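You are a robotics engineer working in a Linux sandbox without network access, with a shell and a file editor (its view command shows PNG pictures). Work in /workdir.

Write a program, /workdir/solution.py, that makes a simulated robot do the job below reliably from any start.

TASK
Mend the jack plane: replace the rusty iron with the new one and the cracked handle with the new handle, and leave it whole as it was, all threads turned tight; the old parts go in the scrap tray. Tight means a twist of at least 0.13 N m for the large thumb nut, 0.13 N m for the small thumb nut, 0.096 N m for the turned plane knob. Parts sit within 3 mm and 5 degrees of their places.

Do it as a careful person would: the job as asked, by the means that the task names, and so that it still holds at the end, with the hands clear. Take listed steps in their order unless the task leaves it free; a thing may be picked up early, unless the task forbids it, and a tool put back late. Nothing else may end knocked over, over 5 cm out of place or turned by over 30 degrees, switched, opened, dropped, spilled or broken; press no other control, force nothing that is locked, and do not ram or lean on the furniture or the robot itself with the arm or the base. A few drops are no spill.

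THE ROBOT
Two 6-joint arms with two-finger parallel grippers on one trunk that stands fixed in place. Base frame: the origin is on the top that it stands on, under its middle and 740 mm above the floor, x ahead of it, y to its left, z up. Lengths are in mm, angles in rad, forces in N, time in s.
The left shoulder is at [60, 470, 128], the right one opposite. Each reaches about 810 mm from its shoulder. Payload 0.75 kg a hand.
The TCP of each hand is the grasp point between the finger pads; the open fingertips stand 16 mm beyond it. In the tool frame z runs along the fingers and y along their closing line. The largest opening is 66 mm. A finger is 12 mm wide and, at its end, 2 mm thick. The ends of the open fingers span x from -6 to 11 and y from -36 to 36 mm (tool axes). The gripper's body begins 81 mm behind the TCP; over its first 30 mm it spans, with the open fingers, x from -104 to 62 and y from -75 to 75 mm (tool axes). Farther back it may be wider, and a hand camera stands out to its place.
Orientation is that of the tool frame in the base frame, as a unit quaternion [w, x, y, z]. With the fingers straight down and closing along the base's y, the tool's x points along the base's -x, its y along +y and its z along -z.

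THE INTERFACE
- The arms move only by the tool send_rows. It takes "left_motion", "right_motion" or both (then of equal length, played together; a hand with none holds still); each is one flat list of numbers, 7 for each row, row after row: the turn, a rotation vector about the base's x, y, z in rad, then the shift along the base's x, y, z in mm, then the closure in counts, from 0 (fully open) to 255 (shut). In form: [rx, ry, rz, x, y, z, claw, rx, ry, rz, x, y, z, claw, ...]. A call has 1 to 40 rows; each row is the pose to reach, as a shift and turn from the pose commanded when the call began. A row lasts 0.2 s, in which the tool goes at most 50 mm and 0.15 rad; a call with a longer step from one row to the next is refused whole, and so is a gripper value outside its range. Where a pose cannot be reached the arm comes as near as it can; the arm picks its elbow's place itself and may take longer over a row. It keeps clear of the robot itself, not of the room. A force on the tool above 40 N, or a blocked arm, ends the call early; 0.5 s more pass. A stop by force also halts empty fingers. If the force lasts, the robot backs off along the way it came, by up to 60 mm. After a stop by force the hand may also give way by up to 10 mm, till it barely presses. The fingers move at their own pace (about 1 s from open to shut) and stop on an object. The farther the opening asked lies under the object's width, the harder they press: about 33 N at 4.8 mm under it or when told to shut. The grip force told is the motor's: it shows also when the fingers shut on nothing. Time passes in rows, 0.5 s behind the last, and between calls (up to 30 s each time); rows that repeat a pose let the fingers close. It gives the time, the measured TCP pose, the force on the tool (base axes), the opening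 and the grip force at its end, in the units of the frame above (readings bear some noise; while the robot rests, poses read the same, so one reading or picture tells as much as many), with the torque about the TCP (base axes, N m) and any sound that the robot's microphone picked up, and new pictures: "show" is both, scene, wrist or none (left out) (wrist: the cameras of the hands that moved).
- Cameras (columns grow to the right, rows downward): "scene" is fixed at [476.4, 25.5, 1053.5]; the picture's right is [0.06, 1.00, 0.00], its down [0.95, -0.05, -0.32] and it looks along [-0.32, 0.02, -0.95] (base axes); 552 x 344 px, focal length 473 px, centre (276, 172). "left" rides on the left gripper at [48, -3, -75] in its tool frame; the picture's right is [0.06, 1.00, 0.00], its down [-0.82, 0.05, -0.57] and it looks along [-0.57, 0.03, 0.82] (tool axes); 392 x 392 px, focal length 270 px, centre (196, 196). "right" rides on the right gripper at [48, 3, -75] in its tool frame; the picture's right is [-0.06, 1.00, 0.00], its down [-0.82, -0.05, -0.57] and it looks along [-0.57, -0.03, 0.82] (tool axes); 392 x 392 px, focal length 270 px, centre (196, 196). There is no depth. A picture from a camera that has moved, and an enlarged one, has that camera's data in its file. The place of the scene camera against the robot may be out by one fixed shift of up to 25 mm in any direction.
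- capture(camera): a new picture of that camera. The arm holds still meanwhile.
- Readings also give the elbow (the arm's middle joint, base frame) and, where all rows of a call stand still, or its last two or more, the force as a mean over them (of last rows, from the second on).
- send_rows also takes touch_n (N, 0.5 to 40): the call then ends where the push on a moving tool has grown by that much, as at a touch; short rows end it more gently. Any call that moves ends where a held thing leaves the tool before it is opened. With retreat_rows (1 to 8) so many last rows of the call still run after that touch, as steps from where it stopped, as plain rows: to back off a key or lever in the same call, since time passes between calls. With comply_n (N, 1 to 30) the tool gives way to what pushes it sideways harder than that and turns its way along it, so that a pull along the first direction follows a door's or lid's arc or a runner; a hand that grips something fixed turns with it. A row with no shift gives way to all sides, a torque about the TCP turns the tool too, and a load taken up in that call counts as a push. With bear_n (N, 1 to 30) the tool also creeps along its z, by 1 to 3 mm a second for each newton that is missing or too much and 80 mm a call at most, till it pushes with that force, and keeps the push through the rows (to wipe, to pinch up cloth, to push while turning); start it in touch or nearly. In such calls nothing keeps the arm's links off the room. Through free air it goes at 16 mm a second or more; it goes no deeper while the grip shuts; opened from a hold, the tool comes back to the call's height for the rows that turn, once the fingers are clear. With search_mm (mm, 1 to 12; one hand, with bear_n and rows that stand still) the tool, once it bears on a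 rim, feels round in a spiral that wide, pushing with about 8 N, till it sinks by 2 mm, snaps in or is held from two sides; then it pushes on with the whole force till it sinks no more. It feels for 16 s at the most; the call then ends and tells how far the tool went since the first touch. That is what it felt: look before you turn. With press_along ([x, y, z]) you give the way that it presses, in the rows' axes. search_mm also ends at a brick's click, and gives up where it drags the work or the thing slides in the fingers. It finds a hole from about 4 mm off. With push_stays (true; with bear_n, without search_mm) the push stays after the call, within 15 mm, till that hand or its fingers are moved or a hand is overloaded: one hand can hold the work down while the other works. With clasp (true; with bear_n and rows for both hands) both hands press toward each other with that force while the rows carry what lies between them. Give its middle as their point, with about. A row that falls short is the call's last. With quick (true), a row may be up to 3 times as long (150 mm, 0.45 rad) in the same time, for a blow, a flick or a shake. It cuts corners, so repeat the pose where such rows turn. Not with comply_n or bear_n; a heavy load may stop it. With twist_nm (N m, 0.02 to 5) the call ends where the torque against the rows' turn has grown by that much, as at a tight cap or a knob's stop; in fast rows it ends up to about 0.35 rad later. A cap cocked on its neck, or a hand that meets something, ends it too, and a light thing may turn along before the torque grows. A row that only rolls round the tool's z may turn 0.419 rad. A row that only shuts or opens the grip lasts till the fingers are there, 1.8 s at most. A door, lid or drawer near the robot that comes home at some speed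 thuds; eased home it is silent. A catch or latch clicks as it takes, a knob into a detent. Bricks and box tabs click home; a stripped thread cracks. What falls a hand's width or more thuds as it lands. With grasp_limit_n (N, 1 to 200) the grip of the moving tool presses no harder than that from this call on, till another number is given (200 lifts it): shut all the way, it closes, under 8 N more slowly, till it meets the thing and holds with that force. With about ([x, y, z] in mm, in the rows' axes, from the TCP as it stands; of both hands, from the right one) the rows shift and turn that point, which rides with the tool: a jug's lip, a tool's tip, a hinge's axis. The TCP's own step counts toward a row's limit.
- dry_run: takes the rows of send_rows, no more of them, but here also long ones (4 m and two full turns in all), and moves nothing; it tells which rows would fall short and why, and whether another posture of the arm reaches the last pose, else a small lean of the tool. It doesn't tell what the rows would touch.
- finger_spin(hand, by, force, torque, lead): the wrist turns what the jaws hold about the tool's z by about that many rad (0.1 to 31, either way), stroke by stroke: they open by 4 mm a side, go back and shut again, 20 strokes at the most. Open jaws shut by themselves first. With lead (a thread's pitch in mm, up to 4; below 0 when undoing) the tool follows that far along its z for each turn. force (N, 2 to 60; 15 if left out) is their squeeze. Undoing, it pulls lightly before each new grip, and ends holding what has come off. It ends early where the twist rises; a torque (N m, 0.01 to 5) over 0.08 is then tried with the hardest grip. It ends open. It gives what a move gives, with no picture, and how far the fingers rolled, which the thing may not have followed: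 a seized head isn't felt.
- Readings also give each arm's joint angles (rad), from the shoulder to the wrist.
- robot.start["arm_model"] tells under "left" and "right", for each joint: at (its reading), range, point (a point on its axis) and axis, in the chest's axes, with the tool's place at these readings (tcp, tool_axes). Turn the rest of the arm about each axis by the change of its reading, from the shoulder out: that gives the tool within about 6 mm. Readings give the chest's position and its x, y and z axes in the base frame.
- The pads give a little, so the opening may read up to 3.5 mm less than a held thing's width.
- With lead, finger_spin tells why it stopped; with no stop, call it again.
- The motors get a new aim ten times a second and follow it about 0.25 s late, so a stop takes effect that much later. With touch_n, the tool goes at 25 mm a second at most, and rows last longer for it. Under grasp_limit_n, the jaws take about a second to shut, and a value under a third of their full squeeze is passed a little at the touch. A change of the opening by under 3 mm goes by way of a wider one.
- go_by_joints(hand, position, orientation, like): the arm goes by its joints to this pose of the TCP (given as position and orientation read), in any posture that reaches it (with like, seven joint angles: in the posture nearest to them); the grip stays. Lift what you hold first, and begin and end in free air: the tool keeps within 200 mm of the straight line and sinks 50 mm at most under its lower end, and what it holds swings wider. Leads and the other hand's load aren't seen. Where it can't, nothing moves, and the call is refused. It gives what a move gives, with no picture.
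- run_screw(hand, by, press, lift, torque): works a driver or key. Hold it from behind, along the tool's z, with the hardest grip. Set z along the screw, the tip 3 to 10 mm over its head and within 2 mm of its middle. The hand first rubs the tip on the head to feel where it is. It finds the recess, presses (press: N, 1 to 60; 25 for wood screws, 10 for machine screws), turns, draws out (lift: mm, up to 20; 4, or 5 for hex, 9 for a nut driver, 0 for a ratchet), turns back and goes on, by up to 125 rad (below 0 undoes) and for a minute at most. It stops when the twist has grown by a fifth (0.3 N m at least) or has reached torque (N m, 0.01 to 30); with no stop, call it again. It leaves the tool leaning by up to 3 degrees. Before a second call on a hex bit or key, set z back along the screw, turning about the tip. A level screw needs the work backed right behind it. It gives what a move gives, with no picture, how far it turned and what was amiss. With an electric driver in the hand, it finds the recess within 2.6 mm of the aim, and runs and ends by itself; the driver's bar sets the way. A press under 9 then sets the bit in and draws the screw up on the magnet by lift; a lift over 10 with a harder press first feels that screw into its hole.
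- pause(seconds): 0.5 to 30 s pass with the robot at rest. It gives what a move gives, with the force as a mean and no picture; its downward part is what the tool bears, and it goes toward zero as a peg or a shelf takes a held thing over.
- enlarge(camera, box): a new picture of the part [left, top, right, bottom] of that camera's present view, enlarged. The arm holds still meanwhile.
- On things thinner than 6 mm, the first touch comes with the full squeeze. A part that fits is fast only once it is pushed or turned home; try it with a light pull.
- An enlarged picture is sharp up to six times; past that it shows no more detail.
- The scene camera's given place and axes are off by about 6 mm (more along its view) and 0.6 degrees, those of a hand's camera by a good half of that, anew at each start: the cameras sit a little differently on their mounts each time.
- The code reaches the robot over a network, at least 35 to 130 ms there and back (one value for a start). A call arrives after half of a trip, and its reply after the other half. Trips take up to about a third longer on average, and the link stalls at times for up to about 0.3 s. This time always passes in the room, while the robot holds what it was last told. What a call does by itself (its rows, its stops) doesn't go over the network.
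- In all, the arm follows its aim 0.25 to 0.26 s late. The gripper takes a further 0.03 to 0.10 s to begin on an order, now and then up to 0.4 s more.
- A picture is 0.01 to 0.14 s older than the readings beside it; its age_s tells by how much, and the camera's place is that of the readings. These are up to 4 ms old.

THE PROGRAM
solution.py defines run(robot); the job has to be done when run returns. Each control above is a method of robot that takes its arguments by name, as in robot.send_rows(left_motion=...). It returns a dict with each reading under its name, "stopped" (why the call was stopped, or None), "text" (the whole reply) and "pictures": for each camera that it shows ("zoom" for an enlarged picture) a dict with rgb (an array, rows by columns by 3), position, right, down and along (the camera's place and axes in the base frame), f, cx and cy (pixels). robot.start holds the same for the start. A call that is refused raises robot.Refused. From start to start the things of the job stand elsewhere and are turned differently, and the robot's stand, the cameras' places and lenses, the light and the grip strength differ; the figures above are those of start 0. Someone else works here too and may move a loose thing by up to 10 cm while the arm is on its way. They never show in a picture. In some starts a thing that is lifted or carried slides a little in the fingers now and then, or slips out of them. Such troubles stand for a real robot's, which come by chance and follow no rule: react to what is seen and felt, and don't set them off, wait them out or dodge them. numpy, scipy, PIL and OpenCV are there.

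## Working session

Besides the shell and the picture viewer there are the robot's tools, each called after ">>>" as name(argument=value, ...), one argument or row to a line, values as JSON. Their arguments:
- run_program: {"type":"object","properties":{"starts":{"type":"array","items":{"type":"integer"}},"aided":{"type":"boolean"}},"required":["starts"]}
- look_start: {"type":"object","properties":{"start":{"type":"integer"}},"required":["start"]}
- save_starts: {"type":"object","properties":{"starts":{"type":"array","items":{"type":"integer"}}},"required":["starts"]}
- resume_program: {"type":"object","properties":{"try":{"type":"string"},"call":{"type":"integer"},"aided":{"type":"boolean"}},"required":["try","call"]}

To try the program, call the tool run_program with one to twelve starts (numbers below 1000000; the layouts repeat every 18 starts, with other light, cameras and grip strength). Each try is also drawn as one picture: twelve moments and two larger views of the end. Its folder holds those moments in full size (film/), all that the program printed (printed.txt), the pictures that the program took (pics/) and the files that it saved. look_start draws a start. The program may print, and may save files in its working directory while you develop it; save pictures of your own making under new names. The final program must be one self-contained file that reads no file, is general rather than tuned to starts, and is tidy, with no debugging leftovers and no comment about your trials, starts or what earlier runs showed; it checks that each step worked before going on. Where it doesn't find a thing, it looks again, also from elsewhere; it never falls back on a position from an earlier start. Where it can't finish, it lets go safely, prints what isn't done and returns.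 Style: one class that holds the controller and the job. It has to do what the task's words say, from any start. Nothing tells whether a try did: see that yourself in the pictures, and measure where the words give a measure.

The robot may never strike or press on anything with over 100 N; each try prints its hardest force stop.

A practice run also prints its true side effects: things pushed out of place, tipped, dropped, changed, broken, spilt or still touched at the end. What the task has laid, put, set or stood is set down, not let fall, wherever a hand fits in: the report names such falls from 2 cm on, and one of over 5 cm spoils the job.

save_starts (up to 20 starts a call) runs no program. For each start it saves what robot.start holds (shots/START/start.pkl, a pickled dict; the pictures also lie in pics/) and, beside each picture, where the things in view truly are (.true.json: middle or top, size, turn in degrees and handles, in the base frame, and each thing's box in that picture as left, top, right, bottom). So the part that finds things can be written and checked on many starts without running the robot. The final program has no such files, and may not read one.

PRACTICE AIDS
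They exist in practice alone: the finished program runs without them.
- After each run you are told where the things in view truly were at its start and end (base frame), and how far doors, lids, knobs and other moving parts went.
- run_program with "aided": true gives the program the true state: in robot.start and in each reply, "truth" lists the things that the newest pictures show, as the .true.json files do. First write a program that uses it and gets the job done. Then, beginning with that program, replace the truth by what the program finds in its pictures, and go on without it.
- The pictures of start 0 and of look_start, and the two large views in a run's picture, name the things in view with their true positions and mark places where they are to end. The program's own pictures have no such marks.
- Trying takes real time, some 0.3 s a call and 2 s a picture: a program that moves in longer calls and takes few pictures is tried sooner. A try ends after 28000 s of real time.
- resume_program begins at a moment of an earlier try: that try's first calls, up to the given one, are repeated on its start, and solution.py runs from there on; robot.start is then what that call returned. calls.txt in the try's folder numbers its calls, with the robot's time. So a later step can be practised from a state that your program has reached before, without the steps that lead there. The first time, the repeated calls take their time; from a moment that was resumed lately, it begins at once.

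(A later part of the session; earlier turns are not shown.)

```bash
cd /workdir && wc -l src/*.py && cat build.sh
```

```text
    17 src/0_head.py
   283 src/a_geom.py
   265 src/b_parts.py
   120 src/c_find.py
   572 src/d_job.py
   580 src/e_work.py
    93 src/x_dbg.py
    17 src/x_drop.py
    21 src/x_exp1.py
    21 src/x_exp2.py
    22 src/x_exp3.py
    20 src/x_probe.py
     1 src/x_state.py
  2032 total
#!/bin/bash
# build.sh [dev files...]: concatenates the sources; extra files are appended for development
cd /workdir; cat src/0_head.py src/a_geom.py src/b_parts.py $(ls src/c_find.py 2>/dev/null) src/d_job.py src/e_work.py "$@" > solution.py; python3 -m py_compile solution.py && wc -l solution.py
```

```bash
cd /workdir && cat src/0_head.py src/a_geom.py src/b_parts.py
```

```text
"""Mends the jack plane: new iron, new handle, all threads tight, the old parts in the scrap tray."""
from collections import Counter
from functools import partial
from itertools import accumulate, chain, product

import cv2
import numpy as np
from numpy.linalg import inv, norm
from scipy.spatial import Delaunay, cKDTree
from scipy.spatial.transform import Rotation

PLAIN, RED, WOOD, BRASS, GREY, RUST, STEEL, HOLE, MAT, DARK, PALE, ASH = range(12)
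EDGE_SLACK = 2.5
FINGERTIP, PAD_MIDDLE = 16.0, 3.4
HANDS = ("left", "right")


# --------------------------------------------------------------------------- poses
def pose(shift=(0, 0, 0), yaw=0.0, pitch=0.0, roll=0.0):
    """A 4 x 4 pose from a shift (mm) and turns about z, y and x (degrees)."""
    out = np.eye(4)
    out[:3, :3] = Rotation.from_euler("ZYX", [yaw, pitch, roll], degrees=True).as_matrix()
    out[:3, 3] = shift
    return out


def nudge(step):
    """The pose for a rotation vector followed by a shift (six numbers)."""
    out = np.eye(4)
    out[:3, :3] = Rotation.from_rotvec(step[:3]).as_matrix()
    out[:3, 3] = step[3:]
    return out


def turn_of(matrix):
    return Rotation.from_matrix(matrix[:3, :3]).as_rotvec()


def step_of(matrix):
    return np.r_[turn_of(matrix), matrix[:3, 3]]


def moved(matrix, points):
    return np.asarray(points, float) @ matrix[:3, :3].T + matrix[:3, 3]


def unit(vectors):
    vectors = np.asarray(vectors, float)
    return vectors / (norm(vectors, axis=-1, keepdims=True) + 1e-12)


def heading(matrix):
    return np.degrees(np.arctan2(matrix[1, 0], matrix[0, 0]))


def tilt(matrix):
    return np.degrees(np.arccos(np.clip(matrix[2, 2], -1, 1)))


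# --------------------------------------------------------------------------- meshes
def loft(rings, tone, crease=32.0):
    """A solid through rings of equally many points: its edges, their faces' normals, its triangles."""
    rings = np.asarray(rings, float)
    ahead = np.roll(rings, -1, axis=1)
    sides = unit(np.cross(ahead[1:] - rings[:-1], rings[1:] - ahead[:-1]))
    ends = unit(np.cross(rings, ahead).sum(axis=1))
    count = rings.shape[1]
    faces = np.concatenate([np.tile(-ends[0], (1, count, 1)), sides, np.tile(ends[-1], (1, count, 1))])
    if ends[0] @ (rings[-1].mean(axis=0) - rings[0].mean(axis=0)) < 0:
        faces = -faces
    triangles = [np.stack([rings[:-1], ahead[:-1], ahead[1:]], axis=2).reshape(-1, 3, 3),
                 np.stack([rings[:-1], ahead[1:], rings[1:]], axis=2).reshape(-1, 3, 3)]
    facing = [faces[1:-1].reshape(-1, 3)] * 2
    for ring, face in ((rings[0], faces[0, 0]), (rings[-1], faces[-1, 0])):
        flat = np.delete(ring, np.argmax(abs(face)), axis=1).astype(np.float32)
        inner = [t for t in Delaunay(flat, qhull_options="QJ").simplices
                 if cv2.pointPolygonTest(flat, tuple(map(float, flat[t].mean(axis=0))), False) > 0]
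        triangles.append(ring[np.array(inner)])
        facing.append(np.tile(face, (len(inner), 1)))

    def both(round_it, along_it):
        return np.concatenate([round_it.reshape(-1, 3), along_it.reshape(-1, 3)])

    one, two = both(faces[:-1], np.roll(faces[1:-1], 1, axis=1)), both(faces[1:], faces[1:-1])
    return {"a": both(rings, rings[:-1]), "b": both(ahead, rings[1:]), "one": one, "two": two,
            "sharp": (one * two).sum(axis=1) < np.cos(np.radians(crease)), "tone": np.full(len(one), tone),
            "triangles": np.concatenate(triangles), "facing": np.concatenate(facing),
            "paint": np.full(sum(map(len, triangles)), tone)}


def prism(profile, left, right, tone, fillet=0.0):
    """An (x, z) profile drawn out along y, its edges rounded by the fillet."""
    profile = np.asarray(profile, float)
    if not fillet:
        return loft([np.insert(profile, 1, y, axis=1) for y in (left, right)], tone)
    before, after = unit(profile - np.roll(profile, 1, axis=0)), unit(np.roll(profile, -1, axis=0) - profile)
    profile = np.stack([profile - fillet * before, profile + fillet * (after - before) / 4,
                        profile + fillet * after], axis=1).reshape(-1, 2)
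    inward = unit(np.roll(profile, -1, axis=0) - np.roll(profile, 1, axis=0)) @ [[0, 1], [-1, 0]]
    inward *= np.sign(cv2.contourArea(profile.astype(np.float32), True))
    steps = ((0.8, left), (0.25, left + 0.3 * fillet), (0, left + fillet),
             (0, right - fillet), (0.25, right - 0.3 * fillet), (0.8, right))
    return loft([np.insert(profile + inset * fillet * inward, 1, y, axis=1) for inset, y in steps], tone, 179)


def block(x, y, z, tone):
    return prism([(x[0], z[0]), (x[1], z[0]), (x[1], z[1]), (x[0], z[1])], y[0], y[1], tone)


def circle(radius, z, count=24):
    angles = np.arange(count) * 2 * np.pi / count
    radius = radius * 2 / (1 + np.cos(np.pi / count))
    return np.stack([radius * np.cos(angles), radius * np.sin(angles), np.full(count, z)], axis=1)


def lathe(profile, tone, count=24, crease=60.0):
    """A (radius, z) profile turned about z."""
    return loft([circle(radius, z, count) for radius, z in profile], tone, crease)


def mark(points, normal, tone):
    """A closed line drawn on a face."""
    points = np.asarray(points, float)
    normals = np.tile(np.asarray(normal, float), (len(points), 1))
    return {"a": points, "b": np.roll(points, -1, axis=0), "one": normals, "two": normals,
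            "sharp": np.ones(len(points), bool), "tone": np.full(len(points), tone),
            "triangles": np.zeros((0, 3, 3)), "facing": np.zeros((0, 3)), "paint": np.zeros(0, int)}


def placed(mesh, matrix):
    out = dict(mesh)
    for key in ("a", "b", "triangles"):
        out[key] = moved(matrix, mesh[key])
    for key in ("one", "two", "facing"):
        out[key] = mesh[key] @ matrix[:3, :3].T
    return out


def joined(*meshes):
    return {key: np.concatenate([mesh[key] for mesh in meshes]) for key in meshes[0]}


def skin(mesh, spacing):
    """Points strewn over the mesh about so far apart, with their normals and tones."""
    first, second, third = mesh["triangles"].transpose(1, 0, 2)
    areas = np.cumsum(norm(np.cross(second - first, third - first), axis=1) / 2)
    which = np.searchsorted(areas, np.arange(0.5, areas[-1] / spacing ** 2) * spacing ** 2 % areas[-1])
    shares = np.arange(len(which))[:, None] * [0.754878, 0.569840] % 1
    shares = np.where(shares.sum(axis=1, keepdims=True) > 1, 1 - shares, shares)
    points = first[which] + shares[:, :1] * (second - first)[which] + shares[:, 1:] * (third - first)[which]
    return {"points": points, "facing": mesh["facing"][which], "paint": mesh["paint"][which]}


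# --------------------------------------------------------------------------- pictures
def camera_pose(picture):
    out = np.eye(4)
    axes = np.array([picture["right"], picture["down"], picture["along"]], float).T
    out[:3, :3] = Rotation.from_matrix(axes).as_matrix()
    out[:3, 3] = picture["position"]
    return out


def pixels(picture, points):
    """Columns and rows of points given in the camera's frame."""
    depth = np.maximum(points[..., 2:], 1.0)
    return points[..., :2] / depth * picture["f"] + [picture["cx"] - 0.5, picture["cy"] - 0.5]


def within(picture, places, margin=2):
    rows, columns = picture["rgb"].shape[:2]
    return ((places >= margin) & (places <= [columns - 1 - margin, rows - 1 - margin])).all(axis=-1)


def sampled(image, places):
    flat = places.reshape(len(places), -1, 2).astype(np.float32)
    values = cv2.remap(image, flat, None, cv2.INTER_LINEAR, borderMode=cv2.BORDER_REPLICATE)
    return values.reshape(places.shape[:-1] + image.shape[2:])


def hidden(points, mesh, slack=0.4):
    """Which points lie behind the mesh; both are given in the camera's frame."""
    corners = mesh["triangles"][(mesh["facing"] * mesh["triangles"][:, 0]).sum(axis=1) < 0]
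    corners = corners[abs(np.linalg.det(corners)) > 1e-3]
    if not len(corners) or not len(points):
        return np.zeros(len(points), bool)
    weights = np.linalg.inv(corners).astype(np.float32)
    a, b, c = (points.astype(np.float32) @ weights[:, :, k].T for k in range(3))
    behind = a + b + c > 1 + slack / np.maximum(points[:, 2:], 1)
    return ((a >= 0) & (b >= 0) & (c >= 0) & behind).any(axis=1)


def outline(picture, mesh, view, cover=None, spacing=4.0, most=900):
    """Points on the edges of the mesh that the picture shows, with the edges' numbers and normals in it."""
    seen = placed(mesh, view)
    one, two = (seen["one"] * seen["a"]).sum(axis=1) < 0, (seen["two"] * seen["a"]).sum(axis=1) < 0
    edges = np.flatnonzero((one != two) | (mesh["sharp"] & one))
    a, b = seen["a"][edges], seen["b"][edges]
    depth = np.maximum((a[:, 2] + b[:, 2]) / 2, 60)
    lengths = norm(np.cross(b - a, unit(a + b)), axis=1) * picture["f"] / depth
    ends = np.cumsum(lengths)
    along = np.arange(spacing / 2, ends[-1], spacing)
    which = np.searchsorted(ends, along)
    share = 1 - (ends[which] - along) / lengths[which]
    points = a[which] + share[:, None] * (b - a)[which]
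    keep = np.flatnonzero((points[:, 2] > 20) & within(picture, pixels(picture, points)))
    keep = keep[::1 + len(keep) // (2 * most)]
    keep = keep[~hidden(points[keep], seen if cover is None else joined(seen, cover))]
    which, share, points = which[keep], share[keep], points[keep]
    places = pixels(picture, points)
    normals = unit(pixels(picture, points + 0.1 * unit(b - a)[which]) - places) @ [[0, 1], [-1, 0]]
    outward = pixels(picture, points + 0.1 * unit(seen["one"] + seen["two"])[edges[which]]) - places
    normals *= np.where((normals * outward).sum(axis=1) < 0, -1, 1)[:, None]
    return {"points": points, "places": places, "normals": normals, "edges": edges[which], "share": share,
            "rim": (one != two)[edges[which]]}


def edge_peaks(picture, line, reach):
    """Colour steps across an outline within so many pixels: their offsets and weights."""
    if "soft" not in picture:
        picture["soft"] = cv2.GaussianBlur(np.sqrt(picture["rgb"].astype(np.float32) * 255), (0, 0), 0.7)
    offsets = np.arange(-np.ceil(reach) - 2, np.ceil(reach) + 3)
    across = line["places"][:, None] + offsets[None, :, None] * line["normals"][:, None]
    aside = (line["normals"] @ [[0, 1], [-1, 0]])[:, None] * 1.5
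    colours = sum(sampled(picture["soft"], across + k * aside) for k in (-1, 0, 1)) / 3
    slope = norm(colours[:, 2:] - colours[:, :-2], axis=2) / 2
    low, middle, high = slope[:, :-2], slope[:, 1:-1], slope[:, 2:]
    peak = (middle >= low) & (middle > high) & within(picture, across[:, 2:-2], 1)
    place = offsets[2:-2] + 0.5 * (low - high) / np.minimum(low - 2 * middle + high, -1e-3) * peak
    return place, peak * np.clip((middle - 2.5) / 9, 0, 1) * (0.6 + 0.4 * middle / (middle.max(axis=1)[:, None] + 1e-6))


def edge_slopes(picture, line, view):
    """How far each outline point moves along its normal for a small step of the mesh in its own frame."""
    points, normals = line["points"], line["normals"]
    pull = np.c_[normals, -(normals * points[:, :2]).sum(axis=1) / points[:, 2]] * picture["f"] / points[:, 2:]
    pull = pull @ view[:3, :3]
    return np.c_[np.cross(moved(inv(view), points), pull), pull]


def fit_edges(pictures, mesh, view, spread, cover=None, reaches=(8, 4, 2), centre=None):
    """Lays the mesh on the edges in pictures taken from one place.

    view is the mesh's pose in the camera's frame, spread the covariance of its step from centre and
    reaches the search widths in pixels of the first picture. Gives the view, the share of outline that
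    found an edge and the view's covariance."""
    centre = view if centre is None else centre
    prior, share, stiffness = inv(spread), 0.0, inv(spread)
    for reach in reaches:
        sets = []
        for picture in pictures:
            line = outline(picture, mesh, view, cover)
            zoom = picture["f"] / pictures[0]["f"]
            if len(line["points"]) > 5:
                sets.append((edge_slopes(picture, line, view), *edge_peaks(picture, line, reach * zoom), zoom))
        if not sets:
            return view, 0.0, spread
        start, step = step_of(inv(centre) @ view), np.zeros(6)
        for width in np.geomspace(reach / 2, reach / 4, 6):
            stiffness, push, found = prior.copy(), -prior @ (start + step), []
            for slopes, offsets, weights, zoom in sets:
                sigma = max(width * zoom, 0.7)
                misses = offsets - (slopes @ step)[:, None]
                likely = weights * np.exp(-0.5 * (misses / sigma) ** 2)
                total = likely.sum(axis=1)
                trust = total / (total + 0.15)
                scale = trust / (EDGE_SLACK * sigma) ** 2
                stiffness += slopes.T @ (slopes * scale[:, None])
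                push += slopes.T @ (scale * (likely * misses).sum(axis=1) / (total + 1e-9))
                found.append(total > 0.15)
            step += np.linalg.solve(stiffness, push)
            share = np.concatenate(found).mean()
        view = view @ nudge(step)
    return view, share, inv(stiffness)


def camera_spread(view, degrees, mm):
    """The covariance of a mesh's step, for a camera that is unsure by so much about its own axes."""
    slopes = np.transpose([step_of(inv(view) @ nudge(step) @ view) for step in np.eye(6) * 1e-4]) / 1e-4
    return slopes @ np.diag(np.r_[np.radians(degrees) * np.ones(3), mm * np.ones(3)] ** 2) @ slopes.T


def own_spread(place, degrees, mm):
    """The covariance of the step of a thing at that place, unsure by so much about the base's axes."""
    axes = np.kron(np.eye(2), place[:3, :3].T)
    return axes @ np.diag(np.r_[np.radians(degrees) * np.ones(3), mm * np.ones(3)] ** 2) @ axes.T


def best_fit(picture, mesh, centre, spread, cover=None, starts=1):
    """The best of so many fits that begin round the centre, each searching as widely as the spread asks."""
    line = outline(picture, mesh, centre, cover)
    if len(line["points"]) < 20:
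        return centre, 0.0, spread
    slopes = edge_slopes(picture, line, centre)
    doubt = np.sqrt(np.percentile(((slopes @ spread) * slopes).sum(axis=1), 80))
    reaches = [reach for reach in (16, 8) if reach < 4 * doubt] + [4, 2]
    steps = np.random.default_rng(0).multivariate_normal(np.zeros(6), spread, starts)
    steps[:2] = 0
    fits = [fit_edges([picture], mesh, centre @ nudge(step), spread, cover, (4, 2) if k == 1 else reaches, centre)
            for k, step in enumerate(steps)]
    return max(fits, key=lambda fit: fit[1])


# --------------------------------------------------------------------------- the things (mm)
UP = (0, 0, 1)
STUD, ROD, KNOB, RAMP = -16.3, 97.7, -120.3, 12.0


def body_mesh():
    """The bare plane: its origin is the middle of the sole, and x runs from the toe to the heel."""
    wall = [(-150, 0), (150, 0), (150, 7.6), (13.3, 10.3), (-14.6, 21.1), (-41.1, 26.3), (-60.2, 26.3),
            (-80.6, 22.1), (-105.4, 10.1), (-150, 7.1)]
    return joined(prism(wall, 24.6, 28, STEEL), prism(wall, -28, -24.6, STEEL),
                  block((-150, 150), (-24.6, 24.6), (0, 5.6), PLAIN),
                  prism([(-51, 5.6), (20.3, 5.6), (20.3, 21.3), (-51, 6.2)], -24.5, 24.5, PLAIN),
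                  placed(lathe([(3, 12), (3, 50.3), (1.9, 52)], PLAIN, 12, 50), pose((STUD, 0, 0))),
                  placed(lathe([(3, 6), (3, 106.3), (1.9, 108)], PLAIN, 12, 50), pose((ROD, 0, 0))))


def knob_mesh():
    return lathe([(14, 0), (13.9, 3), (10.1, 10), (9.3, 14), (11, 20), (18.7, 32), (20.15, 38), (17.5, 46),
                  (10.7, 50), (5, 51)], WOOD, 32)


def iron_mesh(tone):
    blade = prism([(-60, -2), (60, -2), (60, 2), (-51, 2), (-60, -1.7)], -23.7, 23.7, tone)
    return joined(blade, mark(circle(4, 2.05), UP, HOLE), mark([(-51, -23.7, 2.02), (-51, 23.7, 2.02)], UP, PLAIN))


def cap_mesh():
    mesh = prism([(-42.7, -9.6), (29.7, 6.5), (30.1, 16.8), (17.9, 24.2), (-14.5, 24.4), (-29.9, 11.3),
                  (-42.8, -6.3)], -21.85, 21.85, RED)
    mesh["sharp"][:] = True
    return joined(mesh, mark(circle(4, 24.5), UP, HOLE))


def nut_mesh(radius, collar):
    return joined(lathe([(collar, 0), (collar, 4.2)], BRASS),
                  lathe([(radius, 4.2), (radius, 12.6), (radius - 0.7, 13.5)], BRASS),
                  mark(circle(radius - 0.5, 13.4), UP, HOLE), mark(circle(3.1, 13.55), UP, HOLE))


def handle_mesh(tone):
    profile = [(-39.4, 0), (39, 0), (40.1, 8), (28.5, 15.8), (14.5, 71.4), (15.8, 79.6), (28.1, 87.2), (29.1, 93.4),
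               (-17.2, 94.1), (-23.2, 85.8), (-21.9, 68.4), (-11.7, 25.7), (-19.5, 15.1), (-39, 11.6)]
    return joined(prism(profile, -11.9, 11.9, tone, 1.1), mark(circle(4, 94), UP, HOLE))


def rest_mesh():
    """The rest, in the frame of the iron that lies on it."""
    return joined(block((-39, -31), (-25, 85), (-14, -2), GREY), block((31, 39), (-25, 85), (-14, -2), GREY))


def tray_mesh():
    walls = [block((-85, 85), (y - 1.5, y + 1.5), (4, 28), GREY) for y in (-108.5, 108.5)]
    walls += [block((x - 1.5, x + 1.5), (-107, 107), (4, 28), GREY) for x in (-83.5, 83.5)]
    return joined(block((-85, 85), (-110, 110), (0, 4), GREY), *walls)


def stand_mesh(margin=0):
    """The robot's trunk and the feet of its arms, with the margin that the controller keeps round these."""
    trunk = loft([circle(radius, z) + (x, 0, 0) for radius, x, z in
                  ((46, 0, 0), (46, 0, 45), (40, 0, 46), (40, 0, 100), (26, -4, 101), (26, -105, 500))], DARK)
    foot = lathe([(105 + margin, 0), (105 + margin, 22 + 2.3 * margin), (65 + margin, 23 + 2.3 * margin),
                  (65 + margin, 90 + margin), (50, 170)], DARK)
    return joined(trunk, placed(foot, pose((60, 470, 0))), placed(foot, pose((60, -470, 0))))


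def finger_mesh(opening):
    sections = ((15.2, 8.4, -1.5, 0, 1.8), (0, 11.4, -6.9, 1.44, 8.6), (-30, 17.4, -17.8, 4.4, 21.8),
                (-50, 21, -25, 6.4, 31))
    return joined(*[loft([[(x, side * (opening / 2 + y), z) for x, y in ((near, inner), (far, inner), (far, outer),
                                                                          (near, outer))]
                          for z, near, far, inner, outer in sections], DARK, 179) for side in (1, -1)])


def gripping(shift, yaw=0.0, lean=0.0):
    """The tool's pose with its fingertips at a point: straight down, then leant about the closing line."""
    return pose(shift, yaw, lean) @ np.diag([-1.0, 1, -1, 1]) @ pose((0, 0, -FINGERTIP))


def grips_across(shift, leans):
    """Grips that close along the part's y, with the camera on either side, and what speaks against each."""
    return [(gripping(shift, yaw, lean if yaw == 0 else -lean) @ pose((-PAD_MIDDLE, 0, 0)), cost)
            for lean, cost in leans for yaw in (0, 180)]


def grips_by_waist():
    """Grips that close across a handle's waist, from all sides: with them a handle that lies is stood up."""
    return [(pose((1.5, 0, 45), 0, -13.7) @ gripping((0, 0, slide), yaw, side * lean) @ pose((-PAD_MIDDLE, 0, 4)), 3.0)
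            for yaw, side, lean, slide in product((90, -90), (1, -1), (30, 45, 60, 75, 90, 135), (0, 7, -10))]


def grips_round(height):
    return [(gripping((0, 0, height), yaw), 0.0) for yaw in range(0, 360, 20)]


IRON_SEAT = pose((STUD - 0.4, 0, 15.5), 0, -RAMP)
SLANTS = ((45, 4), (-45, 4), (135, 4), (-135, 4))
NUT = {"lying": pose(), "weight": 0.4, "torque": 0.13,
       "grips": grips_round(2.5) + grips_across((0, 0, 8), ((90, 4), (-90, 4), *SLANTS))
       + [(gripping((0, 0, 11), yaw, 180), 4) for yaw in range(0, 360, 45)]}
ON_REST = pose((0, 0, 14))
IRON = {"seat": IRON_SEAT, "lying": pose((0, 0, 2)), "width": 47.4, "entry": 39.5, "weight": 1.74,
        "grips": grips_across((47.5, 0, -6), ((0, 0), (-12, 0.3))) + grips_across((47.5, 0, -1.2), ((0, 2),))
        + grips_across((0, 0, -6), ((0, 3), (15, 3.2), (-15, 3.2)))
        + [grip for x in (0, -20, 20, -45, -54, 54) for grip in grips_across((x, 0, -1.2), ((0, 4 + abs(x) / 40),))]}
HANDLE = {"seat": pose((ROD, 0, 6)), "lying": pose(), "width": 23.8, "waist": 40.3, "entry": 102, "weight": 0.7,
          "grips": grips_across((0, 0, 66), ((0, 0), (20, 0.6), (-20, 0.6))) + grips_by_waist()}
PARTS = {
    "large nut": {**NUT, "mesh": nut_mesh(14.9, 9.2), "seat": pose((STUD, 0, 43)), "width": 29.6, "entry": 9},
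    "small nut": {**NUT, "mesh": nut_mesh(11, 8.2), "seat": pose((ROD, 0, 100)), "width": 22, "entry": 8},
    "knob": {"mesh": knob_mesh(), "seat": pose((KNOB, 0, 6)), "width": 40, "grips": grips_round(32), "torque": 0.096},
    "cap": {"mesh": cap_mesh(), "seat": pose((STUD, 0, 17.8)), "lying": pose((0, 0, 0.1), 0, 12.5), "width": 43.7,
            "waist": 23.6, "entry": 34.5, "weight": 3.0,
            "grips": grips_across((-2, 0, 11), ((0, 0), (20, 3), (-20, 3), (160, 4), (-160, 4), *SLANTS))
            + [grip for x, z in ((-2, 16), (-20, 8), (15, 13)) for grip in grips_across((x, 0, z), ((0, 3.5), *SLANTS))]
            + [(pose((5, 0, 12.5), 0, -6, roll) @ gripping((0, 0, 6), yaw, lean) @ pose((-PAD_MIDDLE, 0, 0)), 4)
               for roll, yaw, lean in product((90, -90), (0, 180), (0, 35, -35, 50, -50))]},
    "rusty iron": {**IRON, "mesh": iron_mesh(RUST)},
    "new iron": {**IRON, "mesh": iron_mesh(STEEL)},
    "cracked handle": {**HANDLE, "mesh": handle_mesh(ASH)},
    "new handle": {**HANDLE, "mesh": handle_mesh(WOOD)},
}
MESHES = {"plane": body_mesh(), "tray": tray_mesh(), "rest": rest_mesh(), "stand": stand_mesh(),
          **{name: part["mesh"] for name, part in PARTS.items()}}
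SKINS = {name: skin(stand_mesh(22), 12.0) if name == "stand" else skin(mesh, 4.0) for name, mesh in MESHES.items()}
FOOTPRINTS = {name: SKINS[name]["points"][::len(SKINS[name]["points"]) // 60] for name in PARTS}


def resting(name):
    """The ways in which a thing may rest on the bench, the usual one first."""
    if name not in PARTS:
        return [pose()]
    if "iron" in name:
        return [PARTS[name]["lying"]]
    turns = [pose(pitch=90), pose(pitch=-90)] if "nut" in name else [pose(roll=90), pose(roll=-90)]
    turns = [pose(pitch=88)] * (name == "cap") + turns + [pose(roll=180)]
    return [PARTS[name]["lying"], *(pose((0, 0, -moved(turn, MESHES[name]["a"])[:, 2].min())) @ turn for turn in turns)]


def posture(name, place):
    """The way of resting that is nearest to that place, and by how many degrees it is off."""
    rest = min(resting(name), key=lambda rest: tilt(place @ inv(rest)))
    return rest, tilt(place @ inv(rest))


def levelled(name, place, floor=0.0):
    """The nearest place at which a thing rests flat on a floor at that height."""
    rest = posture(name, place)[0]
    return pose((*place[:2, 3], floor), heading(place @ inv(rest))) @ rest


def span(name, grip):
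    """A part's width between the fingers."""
    return PARTS[name]["waist" if "waist" in PARTS[name] and abs(grip[1, 1]) < 0.5 else "width"]


def landing(name, target, grip):
    """The tool's pose for setting a part down at the target, raised where the fingertips would touch first."""
    tips = moved(target @ grip, [(x, y, FINGERTIP) for x in (-2, 8) for y in (-30, 30)])[:, 2].min()
    floor = min(moved(target, MESHES[name]["a"])[:, 2].min(), 4)
    return pose((0, 0, max(floor + 2 - tips, 0))) @ target @ grip


# --------------------------------------------------------------------------- the arms
STIFFNESS = 1000 * np.array([43, 265, 227, 10, 37, 10.4])
HAND_BOXES = (((-28, -76, -118), (28, 76, -81)), ((-104, -27, -160), (0, 27, -93)), ((0, -16, -105), (63, 16, -69)),
              ((-45, -45, -250), (45, 45, -100)))
HAND_CORNERS = np.array([corner for box in HAND_BOXES for corner in product(*zip(*box))] + [(0, 0, FINGERTIP)])


def arm_of(model, chest):
    """The six turning joints of an arm in the base frame, with the first and the last counted alike on both arms."""
    used = [k for k, axis in enumerate(model["axis"]) if norm(axis) > 0.5]
    axes = unit(np.array(model["axis"])[used])
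    tool = pose(np.add(model["tcp"], chest))
    tool[:3, :3] = Rotation.from_matrix(np.transpose(model["tool_axes"])).as_matrix()
    signs = np.sign([-axes[0, 2], 1, 1, 1, 1, -axes[5] @ tool[:3, 2]])
    axes *= signs[:, None]
    return {"used": used, "signs": signs, "at": signs * np.array(model["at"])[used], "tool": tool, "axes": axes,
            "range": np.sort(signs[:, None] * np.array(model["range"])[used]), "elbow room": 25,
            "points": np.array(model["point"])[used] + chest, "cross": np.cross(np.eye(3), axes[:, None])}


def forward(arm, joints):
    """The tool's pose, and how it turns and shifts with each joint."""
    angles = (joints - arm["at"])[:, None, None]
    turns = np.eye(3) + np.sin(angles) * arm["cross"] + (1 - np.cos(angles)) * (arm["cross"] @ arm["cross"])
    links = np.tile(np.eye(4), (6, 1, 1))
    links[:, :3, :3], links[:, :3, 3] = turns, arm["points"] - np.einsum("kij,kj->ki", turns, arm["points"])
    frames = np.array(list(accumulate(links, np.matmul)))
    tool = frames[-1] @ arm["tool"]
    axes = np.einsum("kij,kj->ki", frames[:, :3, :3], arm["axes"])
    points = np.einsum("kij,kj->ki", frames[:, :3, :3], arm["points"]) + frames[:, :3, 3]
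    return tool, np.c_[axes, np.cross(axes, tool[:3, 3] - points)].T


def bent(arm, joints, errors):
    """The tool's true pose, given the errors: joint offsets, sag, the tool's seat and the shoulder's place."""
    slopes = forward(arm, joints)[1]
    tool = forward(arm, joints + errors[:6] + errors[6:12] * slopes[5] / 400)[0] @ nudge(errors[12:18])
    tool[:3, 3] += errors[18:]
    return tool, slopes


def gap(start, end):
    """The turn and the shift, in base axes, that lead from one pose to another."""
    return np.r_[turn_of(end[:3, :3] @ start[:3, :3].T), end[:3, 3] - start[:3, 3]]


def leeway(arm, joints):
    """How far a posture keeps from the limits of the joints and of the elbow's room, in tenths of a rad or in cm."""
    slopes = forward(arm, joints)[1]
    elbow_out = np.cross(slopes[3:, 1] - slopes[3:, 2], slopes[:3, 1])[1] * np.sign(arm["points"][1, 1])
    angle = min(*(joints - arm["range"][:, 0]), *(arm["range"][:, 1] - joints), joints[4] - 0.27)
    return min(10 * angle, (arm["elbow room"] - elbow_out) / 10)


def backward(arm, goal, errors, near=None):
    """The joint angles that bring the tool to the goal, or None; the last joint may stop a little short."""
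    out = goal[:3, 3] - 200 * goal[:3, 2] - arm["points"][1]
    if not 150 < norm(out) < 596:
        return None
    if near is None:
        joints = np.array([-np.arctan2(out[1], out[0]), 0.2, 1.5, 0, 1.4, 0])
        joints[5] = -np.radians(heading(inv(forward(arm, joints)[0]) @ goal))
    else:
        joints = np.array(near)
    for _ in range(25):
        tool, slopes = bent(arm, joints, errors)
        step = np.linalg.solve(slopes, gap(tool, goal))
        joints += step / max(1, abs(step).max() / 0.6)
        if abs(step).max() < 1e-4:
            angle = (joints[5] + np.pi) % (2 * np.pi) - np.pi
            joints[5] = np.clip(angle, *(arm["range"][5] + (0.03, -0.03)))
            return joints if leeway(arm, joints) > 0.2 and abs(angle - joints[5]) < 0.08 else None
    return None


def friction(arm, joints):
    """How far the aim must lead each joint to move it down (first row) or up (second row)."""
    reach = abs(forward(arm, joints)[1][5, 1])
    return np.array([[-3.5, -5 - 0.078 * reach, -11.5, -1.5, -2.2, -3], [3, -5, 0, 1.5, 2.2, 3]]) / 1000


def quietest_step(slopes, miss):
    """The step of some of the joints that leaves the least miss, given that each moved joint scatters."""
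    steps = [np.linalg.lstsq(slopes * chosen, miss, rcond=None)[0] * chosen
             for chosen in np.array(list(product((0, 1), repeat=6)))[1:]]
    scatter = (0.0016 * norm(slopes, axis=0)) ** 2
    return min(steps, key=lambda step: norm(slopes @ step - miss) ** 2 + scatter @ (step != 0))


def hand_gaps(points, opening):
    """The least distance of points, given in the tool's frame, from the fingers and from the rest of the hand."""
    x, y, z = points[:, 0], abs(points[:, 1]), points[:, 2]
    back = FINGERTIP - z
    fingers = np.max([-back, -81 - z, opening / 2 - y, 0.92 * (y - opening / 2 - 2.5 - 0.42 * back),
                      x - 9 - 0.19 * back, 0.94 * (-x - 3 - 0.34 * back)], axis=0)
    return fingers.min(initial=99), min(box_gap(points, low, high) for low, high in HAND_BOXES)


def box_gap(points, low, high):
    beyond = np.maximum(np.subtract(low, points), np.subtract(points, high))
    return (norm(np.maximum(beyond, 0), axis=1) + np.minimum(beyond.max(axis=1), 0)).min(initial=99)
```

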